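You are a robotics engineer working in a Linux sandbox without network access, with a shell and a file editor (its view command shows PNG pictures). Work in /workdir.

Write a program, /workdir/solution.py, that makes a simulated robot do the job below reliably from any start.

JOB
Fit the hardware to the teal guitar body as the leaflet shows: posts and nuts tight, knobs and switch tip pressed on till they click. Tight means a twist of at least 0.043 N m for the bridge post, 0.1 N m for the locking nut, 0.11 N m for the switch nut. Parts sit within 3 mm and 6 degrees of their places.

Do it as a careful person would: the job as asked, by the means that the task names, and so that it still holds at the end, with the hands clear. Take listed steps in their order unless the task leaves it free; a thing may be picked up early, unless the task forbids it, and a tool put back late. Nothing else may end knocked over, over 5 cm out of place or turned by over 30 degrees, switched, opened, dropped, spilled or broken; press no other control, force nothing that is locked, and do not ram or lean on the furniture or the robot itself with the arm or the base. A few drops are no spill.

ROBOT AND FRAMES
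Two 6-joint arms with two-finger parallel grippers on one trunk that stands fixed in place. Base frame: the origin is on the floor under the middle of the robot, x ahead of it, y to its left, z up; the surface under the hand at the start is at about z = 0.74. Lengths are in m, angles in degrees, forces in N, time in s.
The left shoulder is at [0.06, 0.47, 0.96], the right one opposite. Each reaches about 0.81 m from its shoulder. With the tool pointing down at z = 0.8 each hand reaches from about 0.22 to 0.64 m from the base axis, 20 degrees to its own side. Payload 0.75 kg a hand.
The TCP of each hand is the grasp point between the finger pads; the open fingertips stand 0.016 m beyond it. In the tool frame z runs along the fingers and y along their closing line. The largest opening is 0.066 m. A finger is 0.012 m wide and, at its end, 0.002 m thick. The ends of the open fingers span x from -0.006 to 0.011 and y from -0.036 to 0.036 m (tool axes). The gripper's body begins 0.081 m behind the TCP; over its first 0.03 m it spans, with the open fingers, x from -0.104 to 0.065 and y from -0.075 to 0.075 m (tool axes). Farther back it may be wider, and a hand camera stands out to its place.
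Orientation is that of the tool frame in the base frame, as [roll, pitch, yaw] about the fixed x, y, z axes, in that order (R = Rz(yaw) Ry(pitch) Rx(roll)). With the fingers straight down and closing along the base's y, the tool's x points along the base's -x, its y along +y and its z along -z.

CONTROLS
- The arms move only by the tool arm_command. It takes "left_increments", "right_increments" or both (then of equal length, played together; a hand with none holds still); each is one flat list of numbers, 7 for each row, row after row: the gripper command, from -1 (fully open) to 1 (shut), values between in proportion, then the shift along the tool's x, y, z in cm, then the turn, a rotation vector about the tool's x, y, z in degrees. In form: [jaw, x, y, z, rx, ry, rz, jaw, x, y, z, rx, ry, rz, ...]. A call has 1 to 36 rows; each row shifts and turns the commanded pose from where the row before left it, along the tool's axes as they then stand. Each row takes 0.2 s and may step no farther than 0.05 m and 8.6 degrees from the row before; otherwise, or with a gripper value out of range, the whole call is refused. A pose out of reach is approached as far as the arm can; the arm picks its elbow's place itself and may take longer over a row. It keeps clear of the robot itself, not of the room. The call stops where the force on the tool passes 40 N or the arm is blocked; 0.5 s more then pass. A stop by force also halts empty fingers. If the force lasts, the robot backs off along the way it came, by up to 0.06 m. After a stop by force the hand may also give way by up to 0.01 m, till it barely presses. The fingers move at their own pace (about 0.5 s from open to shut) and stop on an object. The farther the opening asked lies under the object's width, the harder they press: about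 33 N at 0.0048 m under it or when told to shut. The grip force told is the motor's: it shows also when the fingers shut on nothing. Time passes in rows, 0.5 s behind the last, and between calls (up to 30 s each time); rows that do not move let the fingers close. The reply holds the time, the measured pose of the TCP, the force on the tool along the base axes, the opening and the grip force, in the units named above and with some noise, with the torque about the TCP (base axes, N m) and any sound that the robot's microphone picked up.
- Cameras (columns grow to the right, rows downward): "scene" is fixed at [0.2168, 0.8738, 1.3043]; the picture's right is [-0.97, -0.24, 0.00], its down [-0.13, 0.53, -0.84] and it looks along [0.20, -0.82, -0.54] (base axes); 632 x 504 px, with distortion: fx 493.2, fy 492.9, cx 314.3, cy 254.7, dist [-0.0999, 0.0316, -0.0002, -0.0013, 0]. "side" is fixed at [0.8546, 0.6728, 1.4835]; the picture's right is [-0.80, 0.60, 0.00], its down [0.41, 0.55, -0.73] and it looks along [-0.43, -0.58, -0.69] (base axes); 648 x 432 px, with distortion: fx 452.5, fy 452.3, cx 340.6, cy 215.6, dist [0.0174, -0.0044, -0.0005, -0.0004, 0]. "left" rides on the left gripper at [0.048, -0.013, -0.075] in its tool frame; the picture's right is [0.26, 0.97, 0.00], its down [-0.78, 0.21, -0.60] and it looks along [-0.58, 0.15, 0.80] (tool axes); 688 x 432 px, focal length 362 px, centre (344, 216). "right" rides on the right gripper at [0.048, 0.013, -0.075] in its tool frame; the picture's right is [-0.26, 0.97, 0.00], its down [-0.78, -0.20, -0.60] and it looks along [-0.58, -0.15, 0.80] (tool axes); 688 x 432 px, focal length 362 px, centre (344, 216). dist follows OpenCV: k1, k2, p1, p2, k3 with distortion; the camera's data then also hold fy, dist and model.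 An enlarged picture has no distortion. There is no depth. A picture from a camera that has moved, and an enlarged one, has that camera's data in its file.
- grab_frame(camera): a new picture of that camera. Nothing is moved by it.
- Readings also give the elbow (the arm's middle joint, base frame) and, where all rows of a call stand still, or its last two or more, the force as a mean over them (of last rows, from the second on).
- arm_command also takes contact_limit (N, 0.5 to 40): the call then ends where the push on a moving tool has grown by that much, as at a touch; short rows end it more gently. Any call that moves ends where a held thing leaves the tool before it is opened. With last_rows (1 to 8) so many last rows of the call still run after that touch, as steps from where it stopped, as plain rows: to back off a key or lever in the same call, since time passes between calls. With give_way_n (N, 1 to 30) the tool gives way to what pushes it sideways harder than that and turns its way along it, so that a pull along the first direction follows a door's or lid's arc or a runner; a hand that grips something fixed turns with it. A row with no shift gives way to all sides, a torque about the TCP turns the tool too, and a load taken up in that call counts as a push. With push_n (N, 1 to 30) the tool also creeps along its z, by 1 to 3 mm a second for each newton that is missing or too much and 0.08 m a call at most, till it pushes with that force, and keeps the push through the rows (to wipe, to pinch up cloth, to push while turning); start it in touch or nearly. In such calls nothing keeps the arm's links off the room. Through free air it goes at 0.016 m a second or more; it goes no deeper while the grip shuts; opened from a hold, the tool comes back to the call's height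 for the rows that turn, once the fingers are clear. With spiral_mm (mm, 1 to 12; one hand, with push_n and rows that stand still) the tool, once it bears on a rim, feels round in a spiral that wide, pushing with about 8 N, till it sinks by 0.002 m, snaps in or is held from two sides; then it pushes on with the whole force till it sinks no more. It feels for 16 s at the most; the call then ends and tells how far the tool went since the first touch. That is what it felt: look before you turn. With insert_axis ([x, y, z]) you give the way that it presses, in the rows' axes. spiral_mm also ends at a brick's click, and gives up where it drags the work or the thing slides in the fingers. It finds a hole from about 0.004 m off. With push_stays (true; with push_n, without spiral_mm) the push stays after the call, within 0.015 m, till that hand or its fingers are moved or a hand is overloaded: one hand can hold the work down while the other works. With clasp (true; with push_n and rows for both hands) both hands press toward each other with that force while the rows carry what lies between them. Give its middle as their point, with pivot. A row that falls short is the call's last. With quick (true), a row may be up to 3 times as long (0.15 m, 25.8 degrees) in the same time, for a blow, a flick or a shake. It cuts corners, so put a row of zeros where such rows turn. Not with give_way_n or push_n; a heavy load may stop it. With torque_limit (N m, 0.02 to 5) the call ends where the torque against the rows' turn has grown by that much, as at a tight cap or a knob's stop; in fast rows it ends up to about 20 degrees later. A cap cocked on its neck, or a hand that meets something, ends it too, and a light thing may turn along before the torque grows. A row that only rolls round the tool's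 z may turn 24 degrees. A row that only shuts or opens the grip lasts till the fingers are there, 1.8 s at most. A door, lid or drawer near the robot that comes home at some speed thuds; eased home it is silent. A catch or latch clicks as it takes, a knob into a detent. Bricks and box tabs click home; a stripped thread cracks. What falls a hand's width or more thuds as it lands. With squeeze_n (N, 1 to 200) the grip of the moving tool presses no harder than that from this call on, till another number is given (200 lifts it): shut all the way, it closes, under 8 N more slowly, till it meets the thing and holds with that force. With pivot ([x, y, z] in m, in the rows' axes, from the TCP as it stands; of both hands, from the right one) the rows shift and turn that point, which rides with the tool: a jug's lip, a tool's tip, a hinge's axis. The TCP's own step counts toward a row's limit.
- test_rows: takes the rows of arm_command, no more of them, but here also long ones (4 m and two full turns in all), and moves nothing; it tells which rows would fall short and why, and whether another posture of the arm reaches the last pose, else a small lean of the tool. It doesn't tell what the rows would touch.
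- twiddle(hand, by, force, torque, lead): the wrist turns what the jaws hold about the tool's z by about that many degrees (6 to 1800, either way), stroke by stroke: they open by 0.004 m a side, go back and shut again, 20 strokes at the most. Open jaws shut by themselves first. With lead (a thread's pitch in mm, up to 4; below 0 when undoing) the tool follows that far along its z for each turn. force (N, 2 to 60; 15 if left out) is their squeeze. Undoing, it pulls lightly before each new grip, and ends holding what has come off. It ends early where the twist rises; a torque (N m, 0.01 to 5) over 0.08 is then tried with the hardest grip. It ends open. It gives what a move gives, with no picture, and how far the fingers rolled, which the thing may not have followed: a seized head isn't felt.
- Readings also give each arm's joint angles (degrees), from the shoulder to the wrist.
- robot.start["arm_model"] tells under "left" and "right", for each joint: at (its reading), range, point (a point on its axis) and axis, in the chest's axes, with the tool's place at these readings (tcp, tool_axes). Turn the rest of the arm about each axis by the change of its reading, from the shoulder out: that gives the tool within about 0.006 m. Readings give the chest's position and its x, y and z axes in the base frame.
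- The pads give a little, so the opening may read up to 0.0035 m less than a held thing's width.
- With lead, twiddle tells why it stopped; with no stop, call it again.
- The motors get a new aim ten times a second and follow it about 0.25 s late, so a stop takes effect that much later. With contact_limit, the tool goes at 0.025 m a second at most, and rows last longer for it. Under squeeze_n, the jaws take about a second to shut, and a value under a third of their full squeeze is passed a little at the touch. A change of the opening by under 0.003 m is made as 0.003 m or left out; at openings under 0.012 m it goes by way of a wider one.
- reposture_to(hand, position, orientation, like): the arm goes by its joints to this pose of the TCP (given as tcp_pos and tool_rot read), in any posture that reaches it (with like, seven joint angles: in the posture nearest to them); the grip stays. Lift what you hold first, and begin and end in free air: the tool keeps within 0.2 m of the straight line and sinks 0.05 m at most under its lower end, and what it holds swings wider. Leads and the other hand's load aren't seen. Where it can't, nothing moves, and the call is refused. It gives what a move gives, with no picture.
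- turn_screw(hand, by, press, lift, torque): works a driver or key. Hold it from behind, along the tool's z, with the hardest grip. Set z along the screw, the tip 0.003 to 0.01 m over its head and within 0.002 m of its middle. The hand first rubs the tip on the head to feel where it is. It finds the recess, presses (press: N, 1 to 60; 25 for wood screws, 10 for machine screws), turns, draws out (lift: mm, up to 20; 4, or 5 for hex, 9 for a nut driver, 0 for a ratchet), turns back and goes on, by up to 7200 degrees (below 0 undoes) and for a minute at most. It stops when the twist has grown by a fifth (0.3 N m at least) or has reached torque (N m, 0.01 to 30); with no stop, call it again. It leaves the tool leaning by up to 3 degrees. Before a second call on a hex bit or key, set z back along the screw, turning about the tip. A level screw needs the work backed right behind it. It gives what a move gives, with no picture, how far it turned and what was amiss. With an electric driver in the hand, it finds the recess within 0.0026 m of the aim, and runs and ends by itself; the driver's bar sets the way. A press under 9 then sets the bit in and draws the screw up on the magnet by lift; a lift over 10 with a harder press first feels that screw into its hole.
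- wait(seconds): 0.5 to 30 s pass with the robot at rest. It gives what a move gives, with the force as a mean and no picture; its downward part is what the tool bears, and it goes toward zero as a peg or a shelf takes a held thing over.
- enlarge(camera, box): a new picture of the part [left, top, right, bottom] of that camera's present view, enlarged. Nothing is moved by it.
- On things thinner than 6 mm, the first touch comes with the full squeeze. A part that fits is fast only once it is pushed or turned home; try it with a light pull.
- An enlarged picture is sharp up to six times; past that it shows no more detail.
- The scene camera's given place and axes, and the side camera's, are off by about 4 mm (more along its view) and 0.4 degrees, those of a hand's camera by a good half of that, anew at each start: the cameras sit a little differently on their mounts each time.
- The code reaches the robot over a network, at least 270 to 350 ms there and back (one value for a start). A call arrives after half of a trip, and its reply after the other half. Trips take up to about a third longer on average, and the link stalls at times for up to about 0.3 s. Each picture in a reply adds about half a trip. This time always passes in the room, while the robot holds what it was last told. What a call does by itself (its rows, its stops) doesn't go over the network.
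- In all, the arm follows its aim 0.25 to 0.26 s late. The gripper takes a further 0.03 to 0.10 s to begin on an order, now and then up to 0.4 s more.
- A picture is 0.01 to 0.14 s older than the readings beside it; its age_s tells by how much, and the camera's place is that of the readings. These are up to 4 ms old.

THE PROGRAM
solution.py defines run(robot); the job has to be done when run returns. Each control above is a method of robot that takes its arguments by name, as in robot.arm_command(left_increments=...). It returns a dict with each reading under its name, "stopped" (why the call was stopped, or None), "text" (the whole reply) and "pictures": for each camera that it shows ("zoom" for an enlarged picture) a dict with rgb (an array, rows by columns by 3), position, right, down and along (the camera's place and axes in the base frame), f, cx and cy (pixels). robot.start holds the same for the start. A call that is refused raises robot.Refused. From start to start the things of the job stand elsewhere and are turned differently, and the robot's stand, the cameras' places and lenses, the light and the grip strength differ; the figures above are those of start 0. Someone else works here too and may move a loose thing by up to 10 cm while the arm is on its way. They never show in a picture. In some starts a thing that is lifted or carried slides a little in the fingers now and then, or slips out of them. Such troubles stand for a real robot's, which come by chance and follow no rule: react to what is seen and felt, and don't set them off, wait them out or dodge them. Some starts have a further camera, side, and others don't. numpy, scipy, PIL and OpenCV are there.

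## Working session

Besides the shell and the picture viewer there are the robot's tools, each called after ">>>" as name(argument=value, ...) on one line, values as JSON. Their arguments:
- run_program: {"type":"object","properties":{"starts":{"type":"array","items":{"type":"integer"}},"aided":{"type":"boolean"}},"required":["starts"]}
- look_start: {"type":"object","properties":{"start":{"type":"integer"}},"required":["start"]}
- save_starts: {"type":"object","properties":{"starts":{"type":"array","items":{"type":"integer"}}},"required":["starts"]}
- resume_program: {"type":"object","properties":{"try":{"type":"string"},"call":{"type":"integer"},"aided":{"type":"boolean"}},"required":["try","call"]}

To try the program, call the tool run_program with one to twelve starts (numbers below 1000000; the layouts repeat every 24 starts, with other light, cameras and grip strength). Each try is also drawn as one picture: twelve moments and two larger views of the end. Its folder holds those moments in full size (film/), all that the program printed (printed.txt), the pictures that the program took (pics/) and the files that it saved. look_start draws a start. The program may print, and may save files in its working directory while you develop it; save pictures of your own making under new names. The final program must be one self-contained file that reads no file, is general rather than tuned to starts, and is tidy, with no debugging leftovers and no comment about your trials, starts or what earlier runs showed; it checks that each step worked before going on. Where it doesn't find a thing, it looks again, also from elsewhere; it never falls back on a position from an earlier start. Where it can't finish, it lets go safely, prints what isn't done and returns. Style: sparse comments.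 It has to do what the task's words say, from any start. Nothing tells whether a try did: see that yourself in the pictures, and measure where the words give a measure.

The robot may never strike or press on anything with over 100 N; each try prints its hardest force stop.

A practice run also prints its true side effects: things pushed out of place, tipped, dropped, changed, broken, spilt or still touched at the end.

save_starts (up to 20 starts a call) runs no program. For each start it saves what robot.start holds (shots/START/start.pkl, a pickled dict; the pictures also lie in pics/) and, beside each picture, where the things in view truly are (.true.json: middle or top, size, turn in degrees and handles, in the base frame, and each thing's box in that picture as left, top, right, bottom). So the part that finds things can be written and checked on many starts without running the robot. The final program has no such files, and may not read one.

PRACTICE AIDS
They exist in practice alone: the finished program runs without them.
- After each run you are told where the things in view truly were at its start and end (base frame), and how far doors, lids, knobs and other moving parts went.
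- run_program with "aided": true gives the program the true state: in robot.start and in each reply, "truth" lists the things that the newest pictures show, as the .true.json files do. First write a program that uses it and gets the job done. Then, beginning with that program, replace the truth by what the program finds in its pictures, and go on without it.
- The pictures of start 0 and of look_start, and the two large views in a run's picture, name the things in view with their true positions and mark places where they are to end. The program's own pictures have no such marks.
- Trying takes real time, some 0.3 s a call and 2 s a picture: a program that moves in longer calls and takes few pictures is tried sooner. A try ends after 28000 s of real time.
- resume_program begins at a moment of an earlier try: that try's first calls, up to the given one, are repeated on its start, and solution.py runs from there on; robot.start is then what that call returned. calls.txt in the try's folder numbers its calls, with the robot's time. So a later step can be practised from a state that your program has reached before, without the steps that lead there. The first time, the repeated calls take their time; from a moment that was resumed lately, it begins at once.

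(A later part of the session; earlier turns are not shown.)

```bash
cd /workdir; wc -l src/*.py dev/*.py; cat src/p1_core.py
```

```text
   398 src/p1_core.py
   242 src/p2_vision.py
   100 src/p3_models.py
   161 src/p4_calibrate.py
   198 src/p5_world.py
   122 src/p6_motion.py
   213 src/p7_find.py
   235 src/p8_plan.py
   330 src/p9_skills.py
   147 src/pA_job.py
    87 dev/ba.py
    47 dev/base0.py
   209 dev/core.py
    72 dev/crude.py
    37 dev/devrun.py
    37 dev/dry.py
    18 dev/e1.py
    43 dev/e2.py
    32 dev/e3.py
    20 dev/e4.py
    46 dev/fiterr.py
    56 dev/kin.py
    10 dev/mk.py
    13 dev/mont.py
   106 dev/off.py
    27 dev/ortho.py
    16 dev/ov.py
    22 dev/plantest.py
    29 dev/shape.py
    16 dev/state.py
     3 dev/sub.py
    46 dev/truthworld.py
    38 dev/x1.py
     8 dev/x2.py
   116 dev/x3.py
  3300 total
"""Fits the hardware to the teal guitar body in the order of the leaflet."""
import itertools

import cv2
import numpy as np
from scipy.sparse import coo_matrix
from scipy.sparse.csgraph import connected_components
from scipy.spatial.distance import cdist
from scipy.spatial.transform import Rotation

MM = 0.001
UP = np.array([0., 0., 1.])
JOINTS = [0, 1, 3, 4, 5, 6]
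WIDE = 0.066
BENCH = 0.74
rad, deg, norm = np.radians, np.degrees, np.linalg.norm


class Trouble(Exception):
    """A step did not work and may be tried again."""


def require(condition, complaint):
    if not condition:
        raise Trouble(complaint)


# ---------------------------------------------------------------- geometry

def unit(v):
    v = np.asarray(v, float)
    return v / np.maximum(norm(v, axis=-1, keepdims=True), 1e-12)


def turn(v):
    return Rotation.from_rotvec(v).as_matrix()


def rotvec(R):
    return Rotation.from_matrix(R).as_rotvec()


def about(k, angle):
    c, s = np.cos(angle), np.sin(angle)
    i, j = (k + 1) % 3, (k + 2) % 3
    R = np.zeros(np.shape(angle) + (3, 3))
    R[..., k, k], R[..., i, i], R[..., j, j], R[..., j, i], R[..., i, j] = 1, c, c, s, -s
    return R


def flip(R):
    return np.swapaxes(R, -1, -2)


def apply(R, v):
    return (R @ np.asarray(v, float)[..., None])[..., 0]


def square(M):
    U, _, V = np.linalg.svd(M)
    return U @ V


def heading(a):
    return about(2, rad(a))[..., 0]


def bearing(v):
    return deg(np.arctan2(v[..., 1], v[..., 0]))


def wrap(a):
    return (a + 180) % 360 - 180


def angle_between(a, b):
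    return deg(np.arccos(np.clip(np.sum(unit(a) * unit(b), -1), -1, 1)))


def hand_axes(yaw=0., lean=0., roll=0.):
    """Fingers down and swung forward by lean, the camera looking toward the bearing yaw."""
    return about(2, rad(yaw)) @ about(0, rad(roll)) @ about(1, rad(180 - np.asarray(lean, float)))


class Pose:
    def __init__(self, p=(0, 0, 0), R=np.eye(3)):
        self.p, self.R = np.array(p, float), np.array(R, float)

    def __matmul__(self, other):
        if isinstance(other, Pose):
            return Pose(self.p + apply(self.R, other.p), self.R @ other.R)
        return self.p + apply(self.R, other)

    def __add__(self, shift):
        return Pose(self.p + shift, self.R)

    def __getitem__(self, i):
        shape = np.broadcast_shapes(self.p.shape[:-1], self.R.shape[:-2])
        return Pose(np.broadcast_to(self.p, shape + (3,))[i], np.broadcast_to(self.R, shape + (3, 3))[i])

    @property
    def inv(self):
        return Pose(-apply(flip(self.R), self.p), flip(self.R))

    @property
    def axis(self):
        return self.R[..., 2]

    def turned(self, R, point):
        return Pose(point + apply(R, self.p - point), R @ self.R)


# ---------------------------------------------------------------- pictures

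def gradients(rgb):
    gx, gy = (cv2.Sobel(rgb, cv2.CV_32F, *d, scale=1 / 8) for d in ((1, 0), (0, 1)))
    return np.dstack([cv2.transform(a * b, np.full((1, 3), 1 / 3)) for a, b in ((gx, gx), (gx, gy), (gy, gy))])


class Picture:
    copies = {}

    def __init__(self, rgb, f, centre, pose):
        self.rgb, self.f, self.c, self.pose = rgb, f, np.array(centre, float), pose
        self.fingers, self.levels = [], {}

    def project(self, X):
        c = (np.asarray(X) - self.pose.p) @ self.pose.R
        return c[..., :2] / np.maximum(c[..., 2:], 1e-4) * self.f + self.c

    def ray(self, uv):
        uv = (np.asarray(uv, float) - self.c) / self.f
        return np.concatenate([uv, np.ones_like(uv[..., :1])], -1) @ self.pose.R.T

    def on_level(self, uv, z):
        d = self.ray(uv)
        return self.pose.p + d * (z - self.pose.p[2]) / np.minimum(d[..., 2:], -1e-3)

    def grain(self, X):
        """Size of a pixel at X."""
        return max((X - self.pose.p) @ self.pose.axis, 0.02) / self.f

    def free(self):
        """Mask of what the fingers leave in view."""
        if 'free' not in self.levels:
            mask = np.zeros(self.rgb.shape[:2], np.uint8)
            mask[2:-2, 2:-2] = 1
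            for corners in self.fingers:
                uv = np.clip(corners[:, :2] / np.maximum(corners[:, 2:], 5 * MM) * self.f + self.c, -3e4, 3e4)
                cv2.fillConvexPoly(mask, cv2.convexHull(uv.astype(np.int32)), 0)
            self.levels['free'] = mask
        return self.levels['free']

    def sees(self, X):
        uv = np.round(self.project(X)).astype(int)
        h, w = self.rgb.shape[:2]
        return self.free()[np.clip(uv[..., 1], 0, h - 1), np.clip(uv[..., 0], 0, w - 1)] > 0

    def shrunk(self, factor):
        """A smaller copy that carries its colour gradients; the latest copies are kept."""
        key = self, max(0, int(round(2 * np.log2(factor))))
        small = self.copies.pop(key, None)
        if small is None:
            s = 2 ** (-key[1] / 2)
            whole = max(1, int(0.5 / s))
            rows, columns = np.array(self.rgb.shape[:2]) // whole
            coarse = cv2.resize(self.rgb[:rows * whole, :columns * whole].astype(np.float32), (columns, rows), interpolation=cv2.INTER_AREA)
            blurred, shift = cv2.GaussianBlur(coarse, (0, 0), 0.8 / s / whole), s * (whole - 1) / 2
            frame, size = np.array([[s * whole, 0, shift], [0, s * whole, shift]]), (int(self.rgb.shape[1] * s), int(self.rgb.shape[0] * s))
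            small = Picture(cv2.warpAffine(blurred, frame, size, borderMode=cv2.BORDER_REPLICATE), self.f * s, self.c * s, None)
            small.fingers, small.tensor = self.fingers, gradients(small.rgb)
            while sum(p.rgb.size for p in self.copies.values()) > 3e6 or len(self.copies) > 60:
                del self.copies[next(iter(self.copies))]
        small.pose, self.copies[key] = self.pose, small
        return small


# ---------------------------------------------------------------- arms

class Arm:
    LOW = rad([-120, -60, 22, -140, 12, -169])
    HIGH = rad([120, 70.5, 150, 140, 122, 169])

    def __init__(self, bot, side):
        self.bot, self.side, self.sign = bot, side, 1 if side == 'right' else -1
        start = bot.robot.start
        model = start['arm_model'][side]
        points, q = np.array(model['point']), rad(model['at'])[JOINTS]
        self.shoulder = points[1] + start['chest position']
        upper = points[3] - points[1]
        self.links = norm(upper), norm(points[5] - points[3]), norm(model['tcp'] - points[5])
        self.crank = np.arctan2(upper @ heading(deg(self.sign * q[0])), upper[2]) - q[1]
        tool = Pose(np.add(model['tcp'], start['chest position']), square(np.array(model['tool_axes']).T))
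        self.lens = tool.inv @ camera_pose(start['pictures'][side])
        self.offset, self.mount = np.zeros(6), np.zeros(6)
        self.jaw, self.held = -1., None
        self.read(start)
        self.aim, self.bias = self.q.copy(), np.zeros((2, 6))

    def skeleton(self, q):
        swing = about(2, self.sign * q[..., 0])
        elbow = self.shoulder + self.links[0] * (swing @ about(1, q[..., 1] + self.crank))[..., 2]
        R = swing @ about(1, q[..., 1] + q[..., 2])
        wrist = elbow + self.links[1] * R[..., 2]
        R = R @ about(2, self.sign * q[..., 3]) @ about(1, q[..., 4]) @ about(2, self.sign * q[..., 5])
        return elbow, wrist, Pose(wrist + self.links[2] * R[..., 2], R)

    def forward(self, q):
        return self.skeleton(np.asarray(q))[2]

    def inverse(self, pose):
        a, b, c = self.links
        w = pose.p - c * pose.axis - self.shoulder
        swing, d = np.arctan2(w[..., 1], w[..., 0]), norm(w, axis=-1)
        bend = np.arccos(np.clip((d * d - a * a - b * b) / (2 * a * b), -1, 1))
        lift = np.arccos(w[..., 2] / d) - np.arctan2(b * np.sin(bend), a + b * np.cos(bend))
        M = flip(about(2, swing) @ about(1, lift + bend)) @ pose.R
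        return np.stack([self.sign * swing, lift - self.crank, bend + self.crank,
                         self.sign * np.arctan2(M[..., 1, 2], M[..., 0, 2]), np.arccos(np.clip(M[..., 2, 2], -1, 1)),
                         self.sign * np.arctan2(M[..., 2, 1], -M[..., 2, 0])], -1)

    def tool(self, q=None):
        """Where the tool truly is at these readings."""
        return self.forward((self.q if q is None else q) + self.offset)

    def solve(self, pose):
        return self.inverse(pose) - self.offset

    def room(self, q):
        """Degrees to the nearest joint limit."""
        return deg(np.minimum(q - self.LOW, self.HIGH - q).min(-1))

    def eye(self):
        return Pose(self.lens.p + self.mount[:3], turn(self.mount[3:]) @ self.lens.R)

    def jacobian(self, q):
        here, there = self.forward(q), self.forward(q + 1e-5 * np.eye(6))
        return np.c_[there.p - here.p, rotvec(there.R @ here.R.T)].T / 1e-5

    def read(self, reply):
        s = self.side
        q = rad(reply[s + '_joint angles'])[JOINTS]
        pose = self.forward(q)
        seen = Rotation.from_euler('xyz', reply[s + '_tool_rot'], degrees=True).as_matrix()
        weight = np.array([8, 8, 8, 1, 1, 1.])
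        miss = np.r_[reply[s + '_tcp_pos'] - pose.p, rotvec(seen @ pose.R.T)]
        A = np.vstack([self.jacobian(q) * weight[:, None], np.eye(6)])
        self.q = q + np.linalg.lstsq(A, np.r_[miss * weight, np.zeros(6)], rcond=None)[0]
        self.opening, self.squeeze = reply[s + '_opening'], reply[s + '_grip_force']
        self.force = np.array(reply.get(s + '_mean force', reply[s + '_contact_force']))
        self.torque = np.array(reply[s + '_torque'])

    def rows(self, path):
        """Tool increments along a list of joint aims; a number in the list sets the jaw's opening."""
        rows = []
        for q in path:
            if np.ndim(q) == 0:
                self.jaw = float(np.clip(1 - 2 * q / WIDE, -1, 1))
                continue
            n = 1
            while True:
                poses = self.forward(np.linspace(self.aim, q, n + 1))
                steps = poses[:-1].inv @ poses[1:]
                if norm(steps.p, axis=1).max() < 0.049 and deg(norm(rotvec(steps.R), axis=1)).max() < 8.5:
                    break
                n += 1
            rows += np.c_[np.full(n, self.jaw), steps.p * 100, deg(rotvec(steps.R))].tolist()
            self.aim = np.array(q)
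        return rows

    def play(self, path, **options):
        rows = self.rows(path)
        for i in range(0, len(rows), 36):
            reply = self.bot.call('arm_command', **{self.side + '_increments': np.ravel(rows[i:i + 36]).tolist()}, **options)
            if reply['stopped'] or self.side + ' hand out of reach' in reply['text']:
                self.jaw = rows[i:i + 36][-1][0]
                self.relax()
                break
        return reply

    def relax(self):
        """Sets the aim anew, so that it just holds the arm where it is."""
        self.aim = self.q + self.lags(self.q).mean(0)
        pose = self.forward(self.aim)
        try:
            self.bot.call('reposture_to', hand=self.side, position=pose.p.tolist(), like=np.insert(deg(self.aim), 2, 0).tolist(),
                          orientation=Rotation.from_matrix(pose.R).as_euler('xyz', degrees=True).tolist())
        except self.bot.robot.Refused as refusal:
            print(refusal)

    def lags(self, q):
        """How far each joint's aim must lead to turn it down and to turn it up, for sag and friction."""
        reach = norm((self.skeleton(q)[1] - self.shoulder)[:2])
        sag = rad([0, -0.32 - 1.9 * reach, -0.55, 0, -0.12, 0])
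        friction = rad([0.25, 0.42 + 0.85 * reach, 0.42, 0.14, 0.1, 0.33])
        return np.array([sag - friction, sag + friction]) + self.bias

    def strain(self):
        """How far the aim lies beyond the tool, more than sag and friction account for."""
        lead = self.aim - self.q
        return self.jacobian(self.q)[:3] @ (lead - np.clip(lead, *self.lags(self.q)))

    def learn(self, before, gain):
        moved = np.array([self.q - before < -rad(0.08), self.q - before > rad(0.08)])
        miss = np.clip(self.aim - self.q - self.lags(self.q), -rad(0.5), rad(0.5)) * moved
        self.bias = self.bias + gain * (0.6 * miss + 0.4 * miss.sum(0))

    def move(self, goals, gain=0., rest=1, **options):
        """Goes through joint goals, aiming ahead of each; a number among them sets the jaw's opening."""
        path, before, last, lead = [], self.q, self.q, self.aim - self.q
        for goal in goals:
            if np.ndim(goal):
                down, up = self.lags(goal)
                lead = np.where(abs(goal - last) < rad(0.03), np.clip(lead, down, up), np.where(goal > last, up, down))
                before, last, goal = last, goal, goal + lead
            path.append(goal)
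        reply = self.play(path + [last + lead] * rest, **options)
        if not reply['stopped']:
            self.learn(self.q - (last - before) * 3, gain)
        return reply

    def nudge(self, point, shift, way, gain=0.5, give=1.5 * MM):
        """Shifts a point of the tool without turning the aim, which keeps the robot's own solver steady.

        The three big joints are aimed through their dead bands; along way the point may miss by about give."""
        J = self.jacobian(self.aim)
        follow = np.vstack([np.eye(3), -np.linalg.solve(J[3:, 3:], J[3:, :3])])
        J = self.jacobian(self.q + self.offset)
        J = J[:3] + np.cross(J[3:].T, self.tool().R @ point).T
        weight = (np.eye(3) - np.outer(way, way)) / (0.3 * MM) + np.outer(way, way) / give
        down, up = self.lags(self.q)[:, :3]
        lead = np.clip((self.aim - self.q)[:3], down, up)
        steps, best = np.arange(-60, 61) / 60 * (rad(2.2) + 4 * norm(shift)), np.zeros(3)
        for joints in ([0], [1, 2], [0], [1, 2]):
            aims = np.tile(best, (len(steps) ** len(joints), 1))
            aims[:, joints] = np.stack(np.meshgrid(*[steps] * len(joints)), -1).reshape(-1, len(joints))
            dq = aims @ follow.T
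            dq[:, :3] = lead + aims - np.clip(lead + aims, down, up)
            doubt = (aims - dq[:, :3]) / (up - down) * (0.3 + 1.2 * (dq[:, :3] != 0))
            best = aims[(np.sum(((dq @ J.T - shift) @ weight) ** 2, 1) + np.sum(doubt ** 2 * (0.5, 4, 1.5), 1)).argmin()]
        if best.any():
            before, aim = self.q, self.inverse(Pose(self.forward(self.aim + follow @ best).p, self.forward(self.aim).R))
            require(not self.play(np.linspace(self.aim, aim, 3 + int(norm(shift) / (3 * MM)))[1:])['stopped'], 'the hand was stopped')
            self.learn(before, gain)

    def grip(self, opening, **options):
        return self.play([opening, self.aim], **options)

    def look(self, at=None, half=0., at_load=False):
        """A picture from the hand camera, enlarged to half a height of half round the point at."""
        if at is None:
            data = self.bot.call('grab_frame', camera=self.side)['pictures'][self.side]
        else:
            c = (self.tool() @ self.eye()).inv @ at
            c[2] = max(c[2], 0.03)
            h = np.clip(half * 362 / c[2], 36, 215)
            w = h * 688 / 432
            u, v = np.clip(344 + 362 * c[0] / c[2], w, 688 - w), np.clip(216 + 362 * c[1] / c[2], h, 432 - h)
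            box = [float(x) for x in (u - w, v - h, u + w, v + h)]
            data = self.bot.call('enlarge', camera=self.side, box=box)['pictures']['zoom']
        self.q = self.inverse(camera_pose(data) @ self.lens.inv)
        picture = Picture(data['rgb'], data['f'], (data['cx'] - 0.5, data['cy'] - 0.5), None)
        picture.arm, picture.q, picture.opening, picture.fingers = self, self.q.copy(), self.opening, self.masks(not at_load)
        return self.place_picture(picture)

    def place_picture(self, picture):
        picture.tool = self.tool(picture.q)
        picture.pose = picture.tool @ self.eye()
        return picture

    def masks(self, load=True):
        """Corners of what stands in the camera's view, in its frame."""
        return [self.eye().inv @ corners for corners in finger_hulls(self.opening) + self.load() * load]

    def load(self):
        return [self.held.grip @ self.held.kind.shape.corners] if self.held else []


def camera_pose(data):
    return Pose(data['position'], square(np.array([data['right'], data['down'], data['along']]).T))


class Bot:
    def __init__(self, robot):
        self.robot, self.calls, self.clicks = robot, 0, 0
        self.left, self.right = self.arms = Arm(self, 'left'), Arm(self, 'right')

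    def call(self, name, **arguments):
        reply = getattr(self.robot, name)(**arguments)
        self.calls += 1
        self.clicks += any(sound in reply.get('text', '').partition('heard')[2] for sound in ('snap', 'click'))
        if 'clock' in reply:
            for arm in self.arms:
                arm.read(reply)
        return reply

    def nearer(self, X):
        return min(self.arms, key=lambda arm: norm(X - arm.shoulder))
```

```bash
cd /workdir; cat src/p8_plan.py
```

```text
# ---------------------------------------------------------------- parts and holds

SPIN = 15
PITCH = MM
LEANS = np.arange(-180, 180, 7.5)


def pad_margin(X):
    """How far points in the tool's frame lie inside the outline of the finger pads."""
    depth = PAD[2] - X[..., 2]
    return np.minimum(depth, np.minimum(X[..., 0] + 1.8 * MM + 0.355 * depth, 8.3 * MM + 0.19 * depth - X[..., 0]))


class Holds:
    """Poses of the hand on a part, each with the width between the fingers and a cost."""

    def __init__(self, *groups):
        hands, widths, costs = zip(*groups)
        self.hands = Pose(np.vstack([h.p for h in hands]), np.vstack([h.R for h in hands]))
        self.widths, self.costs = np.hstack(widths), np.hstack(costs)


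def holds_on(rim, band, yaws=(0,), along=(0,), skews=(0,), rolls=(0,), depths=(-2, -0.5, 0.8, 2, 3.2, 4.6, 6.5), floor=-99, extra=0.):
    """Groups of holds on a wall, given by its rim and a band of heights in mm; a number for the rim is a round part's diameter."""
    low, high = np.array(band) * MM
    if np.ndim(rim):
        (rim, tangents), leans, acrosses, breadth = resample(rim * MM, 2 * MM), LEANS[abs(LEANS) < 50], (3.3,), 9
        normals = np.cross(tangents, UP)
    else:
        normals, leans, acrosses, breadth = np.array([(0, 1., 0), (0, -1, 0)]), LEANS, (0.5, 3.3, 6), 1
        rim = normals * rim / 2 * MM
    wall, normals = np.vstack([level(rim, z) for z in np.linspace(low, high, 7)]), np.tile(normals, (7, 1))
    lean, roll, across, depth = np.array(list(itertools.product(leans, rolls, acrosses, depths)), float).T
    for yaw, skew, x in itertools.product(yaws, skews, along):
        R = hand_axes(yaw + skew, lean, roll)
        hands = Pose(heading(yaw) * x * MM + UP * (low + high) / 2 - apply(R, np.c_[across * MM, 0 * lean, PAD[2] - depth * MM]), R)
        X, facing = (wall - hands.p[:, None]) @ R, R[:, :, 1] @ normals.T
        inside = [np.where(side * facing > 0.5, pad_margin(X), -1) for side in (1, -1)]
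        right, left = (np.where(i > 0, side * X[..., 1], -1).max(1) for i, side in zip(inside, (1, -1)))
        hands, width = hands + R[:, :, 1] * (right - left)[:, None] / 2, right + left
        margin = np.minimum(inside[0].max(1), inside[1].max(1))
        cover = np.clip(np.array(inside) / MM, 0, 1).sum((0, 2)) / (14 * breadth) * min((high - low) / (6 * MM), 1.5)
        cost = np.clip(1 - margin / (4 * MM), 0, 1) + 0.4 * np.clip(1 - cover, 0, 1) + abs(across - 3.3) / 25 + depth / 100
        cost += abs(x) / 60 + abs(skew) / 25 + abs(roll) / 12 + extra
        tips = (hands @ PAD)[:, 2] - abs(R[:, 2, 0]) * 5 * MM - abs(R[:, 2, 1]) * (width / 2 + 3 * MM)
        good = (margin > 1.4 * MM) & (width < WIDE - 5.5 * MM) & (tips > floor * MM)
        yield hands[good], width[good], cost[good]


class Kind:
    """A kind of part, held across its width by a band of its height, both in mm."""

    def __init__(self, name, shape, width, band, squeeze=30, rests=(0,), turns=2, reversible=False, along=(0,), others=()):
        self.name, self.shape, self.width, self.squeeze, self.rests, self.turns = name, shape, width * MM, squeeze, rests, turns
        self.round = isinstance(shape, Turned)
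        self.spins = Pose(R=about(2, -rad(np.arange(0, 360, SPIN if self.round else 360 / turns))))
        self.sides = [Pose()] + [Pose(UP * shape.height, about(1, np.pi))] * reversible
        self.wall, self.others = (width if self.round else shape.curves[0], band, (0, 180) if turns == 1 else (0,), along), others
        self.holds = Holds(*holds_on(*self.wall))

    def awkward_holds(self):
        """Slanting holds and holds on other walls, for a flat part that lies crosswise at the edge of reach."""
        depths = np.arange(-2, 9, 1.)
        slanting = holds_on(*self.wall, (-25, -17, -9, 0, 9, 17, 25), (-18, -12, -6, 0, 6, 12, 18), depths, -7.3)
        return Holds(*slanting, *[group for other in self.others for group in holds_on(depths=depths, **other)])


POSTS = Kind('bridge post', POST, 15.8, (8, 12), rests=(56, 90, 125))
SPACERS = Kind('spacer', SPACER, 14, (0, 8), 25, (0, 90), reversible=True)
NUTS = Kind('locking nut', NUT, 15.8, (0, 8.8), 40, (0, 90, 180))
KNOBS = Kind('knob', KNOB, 24.8, (0, 10.4), rests=(0, 90, 180))
TIPS = Kind('switch tip', TIP, 9.4, (0, 13), rests=(0, 90, 180))
WASHERS = Kind('switch washer', WASHER, 34, (0, 1.8), 12, reversible=True)
SWITCH_NUTS = Kind('switch nut', SWITCH_NUT, 19, (0, 6), 40, (0, 90), reversible=True)
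TAILPIECES = Kind('tailpiece', TAILPIECE, 18, (0, 11), along=(-24, -12, 0, 12, 24),
                  others=[dict(rim=oblong(0, 0, 0, 58, 15, 2), band=(11, 15), yaws=(90,), skews=(-8, 0, 8), floor=11.2, extra=4)])
BRIDGES = Kind('bridge', BRIDGE, 13.7, (0, 9), along=(-20, -10, 0, 10, 20))
PICKUPS = Kind('pickup', PICKUP, 38, (14, 25), along=(-12, 0, 12))
RINGS = Kind('pickup ring', RING, 46, (0, 8), along=(-24, -12, 0, 12, 24),
             others=[dict(rim=oblong(39.9, 0, 0, 9.2, 46, 0.5), band=(0, 8), yaws=(90, 270), along=(-3,), skews=(-9, 0, 9))])
GUARDS = Kind('finger guard', GUARD, 43, (0, 3), 20, turns=1, along=(-24, -12, 0, 12, 24))


class Part:
    """pose is where it lies, if known; grip is its pose in the tool's frame, and pinch its point between the pads."""

    def __init__(self, kind, pose=None):
        self.kind, self.pose, self.last = kind, pose, None
        self.grip, self.pinch, self.width, self.askew = None, None, kind.width, False
        self.fitted, self.just_seen, self.turned, self.moved = False, False, None, 0

    def middle(self, pose=None):
        return (pose or self.pose) @ (UP * self.kind.shape.height / 2)

    def lose(self):
        self.last, self.pose, self.turned = self.pose, None, None

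    def hold(self, cost=0.):
        return self.grip.inv[None], self.width, cost


class Place:
    """Where a part goes, with marks of (shape, pose) to aim by.

    Above that, in mm, it meets its guide at entry, is free of it at clear, and has to be pressed or screwed from start."""

    def __init__(self, pose, entry=0., marks=(), finish=None, start=0., twist=0., clear=0., cost=0.):
        self.pose, self.marks, self.finish, self.twist, self.cost = pose, marks, finish, twist, cost
        self.entry, self.start, self.clear = entry * MM, start * MM, max(entry, clear) * MM


def squared(kind, pose):
    """The same pose of a round part, spun so that its y axis is level."""
    if not kind.round:
        return pose
    return Pose(pose.p, about(2, rad(bearing(pose.axis))) @ about(1, rad(angle_between(pose.axis, UP))))


def stances(kind, pose):
    """All poses in which a part looks the same, in the order of a clockwise turn."""
    found = [squared(kind, pose @ side) @ kind.spins for side in kind.sides]
    return Pose(np.vstack([f[:].p for f in found]), np.vstack([f.R for f in found]))


def finger_gap(obstacles, heights, tools, opening, points=FINGERTIP):
    aside = tools.R[..., 1] * np.reshape(opening, (-1, 1)) / 2
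    return np.minimum(*[obstacles.gap(heights, tools + side * aside, points * MM * (1, side, 1)) for side in (-1, 1)])


def rate(arm, obstacles, kind, pose, holds):
    """For each stance of a part and each hold, the joint angles and a cost that is endless where it can't be done."""
    tools = stances(kind, pose)[:, None] @ holds.hands
    q, lean, slant = arm.solve(tools), angle_between(tools.axis, -UP), deg(np.arcsin(np.clip(abs(tools.R[..., 2, 1]), 0, 1)))
    room, cost = arm.room(q), np.full(lean.shape, np.inf)
    able = (room > 3) & (q[..., 2] > rad(32)) & (lean < 54) & (slant < 32) & (abs(q[..., 3]) < rad(100))
    for i in np.array_split(np.argwhere(able), 1 + able.sum() // 500) if able.any() else ():
        i = tuple(i.T)
        tips = np.minimum(*[finger_gap(obstacles, obstacles.close, tools[i], holds.widths[i[1]] + more) for more in (0, 5 * MM)])
        if tips.max() <= -0.3 * MM:
            continue
        i, tips = tuple(k[tips > -0.3 * MM] for k in i), tips[tips > -0.3 * MM]
        opening = holds.widths[i[1]] + 5 * MM
        hand = np.minimum(obstacles.gap(obstacles.wide, tools[i], HAND), finger_gap(obstacles, obstacles.wide, tools[i], opening, FINGER[8:]))
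        snug = finger_gap(obstacles, obstacles.near, tools[i], opening + 2 * MM) < 0.5 * MM
        cost[i] = np.where(hand > 3 * MM, 0.4 * snug + np.clip(1 - tips / (2 * MM), 0, 2) ** 2 + 0.5 * np.clip(1 - hand / 0.012, 0, 1), np.inf)
    strain = np.clip(1.25 - room / 12, 0, 1) + np.clip(1 - (deg(q[..., 2]) - 32) / 25, 0, 1) + np.clip(1 - deg(q[..., 4]) / 35, 0, 1)
    return cost + 0.5 * strain + 0.4 * (lean / 50) ** 2 + slant / 60 + 0.03 * q[..., 5] ** 2, q


def arcs(cost, q):
    """How many degrees a held round part can be turned clockwise from each stance."""
    cost, q = cost.reshape(-1, 360 // SPIN, cost.shape[-1]), q.reshape(-1, 360 // SPIN, *q.shape[1:])
    link = np.isfinite(cost + np.roll(cost, -1, 1)) & (abs(q - np.roll(q, -1, 1)).max(-1) < rad(35))
    return SPIN * np.cumprod([np.roll(link, -k, 1) for k in range(20)], 0).sum(0).reshape(-1, cost.shape[-1])


def rate_place(arm, obstacles, kind, place, holds):
    """Like rate, with the cost of what has to be done at the place."""
    cost, q = rate(arm, obstacles, kind, place.pose + UP * (place.start if place.finish == 'screw' else 0.6 * MM), holds)
    lean = angle_between((stances(kind, place.pose)[:, None] @ holds.hands).axis, -UP)
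    if place.finish == 'screw':
        arc = arcs(cost, q)
        cost = np.where(arc >= 75, 0.3 * cost + 100 / np.maximum(arc, 1), np.inf)
    return cost + (lean / (33 if place.finish else 60)) ** 2 * (place.entry > 0) + place.cost


def free_spots(world, obstacles, shape, pose, spare):
    """Points of the bench and the body with flat room for a shape in this attitude."""
    chart = Chart(0, 4 * MM)
    outline = np.round(footprint(shape, Pose(R=pose.R) + pose.p * (1, 1, 0))[:, ::-1] / chart.cell).astype(np.int32) + 25
    room = cv2.dilate(cv2.fillConvexPoly(np.zeros((51, 51), np.uint8), outline, 1), disc(spare / chart.cell))
    high, low = cv2.dilate(obstacles.near[::4, ::4], room), cv2.erode(world.floor[::4, ::4], room)
    cells = np.argwhere((high - low < MM) & (low > world.table - MM))
    return np.c_[chart.point(cells)[:, :2], low[tuple(cells.T)]]


def stagings(world, obstacles, part, X, tilts, rng):
    """Places where a part can be set down to be taken anew: within easy reach near X, and between the arms."""
    kind, places = part.kind, []
    for tilt in tilts:
        ways = [(yaw, 0.024) for yaw in range(0, 360, 45)] if tilt else [(0, spare) for spare in (0.016, 0.01, 0.004)]
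        for yaw, spare in ways if kind.round else [(yaw, 0.008) for yaw in np.arange(0, 360 / kind.turns, 22.5)]:
            pose = lying(kind.shape, tilt, yaw) if kind.round else Pose(R=about(2, rad(yaw)))
            spots = free_spots(world, obstacles, kind.shape, pose, spare)
            far = np.array([norm((spots - arm.shoulder)[:, :2], axis=1) for arm in world.bot.arms])
            luck = 0.03 * norm(spots[:, :2] - rng.uniform((0.3, -0.3), (0.6, 0.3)), axis=1) / 0.1
            for badness in (abs(far.min(0) - 0.43) + 0.5 * norm(spots - X, axis=1), far.max(0)) if len(spots) else ():
                places.append(Place(pose + spots[(badness + luck).argmin()], cost=0.3 * bool(tilt) + 0.001 / spare))
    return places


def cheapest_way(world, part, here, seat, holds, first, rng):
    """For each arm and hold, at the cost first, the cheapest next place and the cost of all the way from there to the seat."""
    kind, obstacles = part.kind, world.obstacles(part)
    sockets = [Place(pose + UP * 2 * MM, 8, [(SOCKET, pose)]) for pose in (world.mat @ Pose(np.array(at) * MM) for at in SOCKETS)
               if kind is POSTS and all(p is part or p.pose is None or norm((p.middle() - pose.p)[:2]) > 0.02 for p in world.parts)]
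    places, puts = [], []
    for hops, tilts in enumerate((None, [t for t in kind.rests if t < 60], [t for t in kind.rests if t == 90])):
        more = stagings(world, obstacles, part, here.p, tilts, rng) + sockets * (hops == 1) if hops else [seat]
        places += more
        puts += [[rate_place(arm, obstacles, kind, place, holds).min(0) for arm in world.bot.arms] for place in more]
        values = np.r_[0, np.full(len(places) - 1, np.inf)]
        for _ in range(3):
            onward = (np.array(puts) + values[:, None, None]).min(0)
            values[1:] = 1 + (np.array(puts)[1:] + holds.costs + onward).min((1, 2), initial=np.inf)
        totals = np.array(puts) + values[:, None, None] + first
        if totals.min() < 2.2 + 2.3 * hops:
            break
    return np.array(places)[totals.argmin(0)], totals.min(0)


def plan_take(world, part, seat, rng, daring):
    """The best way to take a part up: an arm, the part's stance, the hand's pose on it and the width there."""
    kind, obstacles, arms = part.kind, world.obstacles(part), world.bot.arms
    for awkward in (False,) if kind.round else (False, True):
        holds = kind.awkward_holds() if awkward else kind.holds
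        takes = np.array([rate(arm, obstacles, kind, part.pose, holds)[0] for arm in arms])
        totals = takes.min(1) + holds.costs + daring * rng.random(len(holds.costs))
        if not awkward and np.isfinite(totals).any():
            totals = cheapest_way(world, part, part.pose, seat, holds, totals, rng)[1]
        if np.isfinite(totals).any():
            a, g = np.unravel_index(totals.argmin(), totals.shape)
            return arms[a], stances(kind, part.pose)[takes[a, :, g].argmin()], holds.hands[g], holds.widths[g]


def plan_place(world, arm, seat, rng):
    """Where the held part is to go next."""
    part, usual = arm.held, arm.held.kind.holds
    holds = Holds(part.hold(9), (usual.hands, usual.widths, usual.costs))
    first = np.where(np.outer([other is arm for other in world.bot.arms], np.arange(len(holds.costs)) == 0), 0, np.inf)
    places, totals = cheapest_way(world, part, arm.tool() @ part.grip, seat, holds, first, rng)
    if np.isfinite(totals).any():
        return places.flat[totals.argmin()]
```

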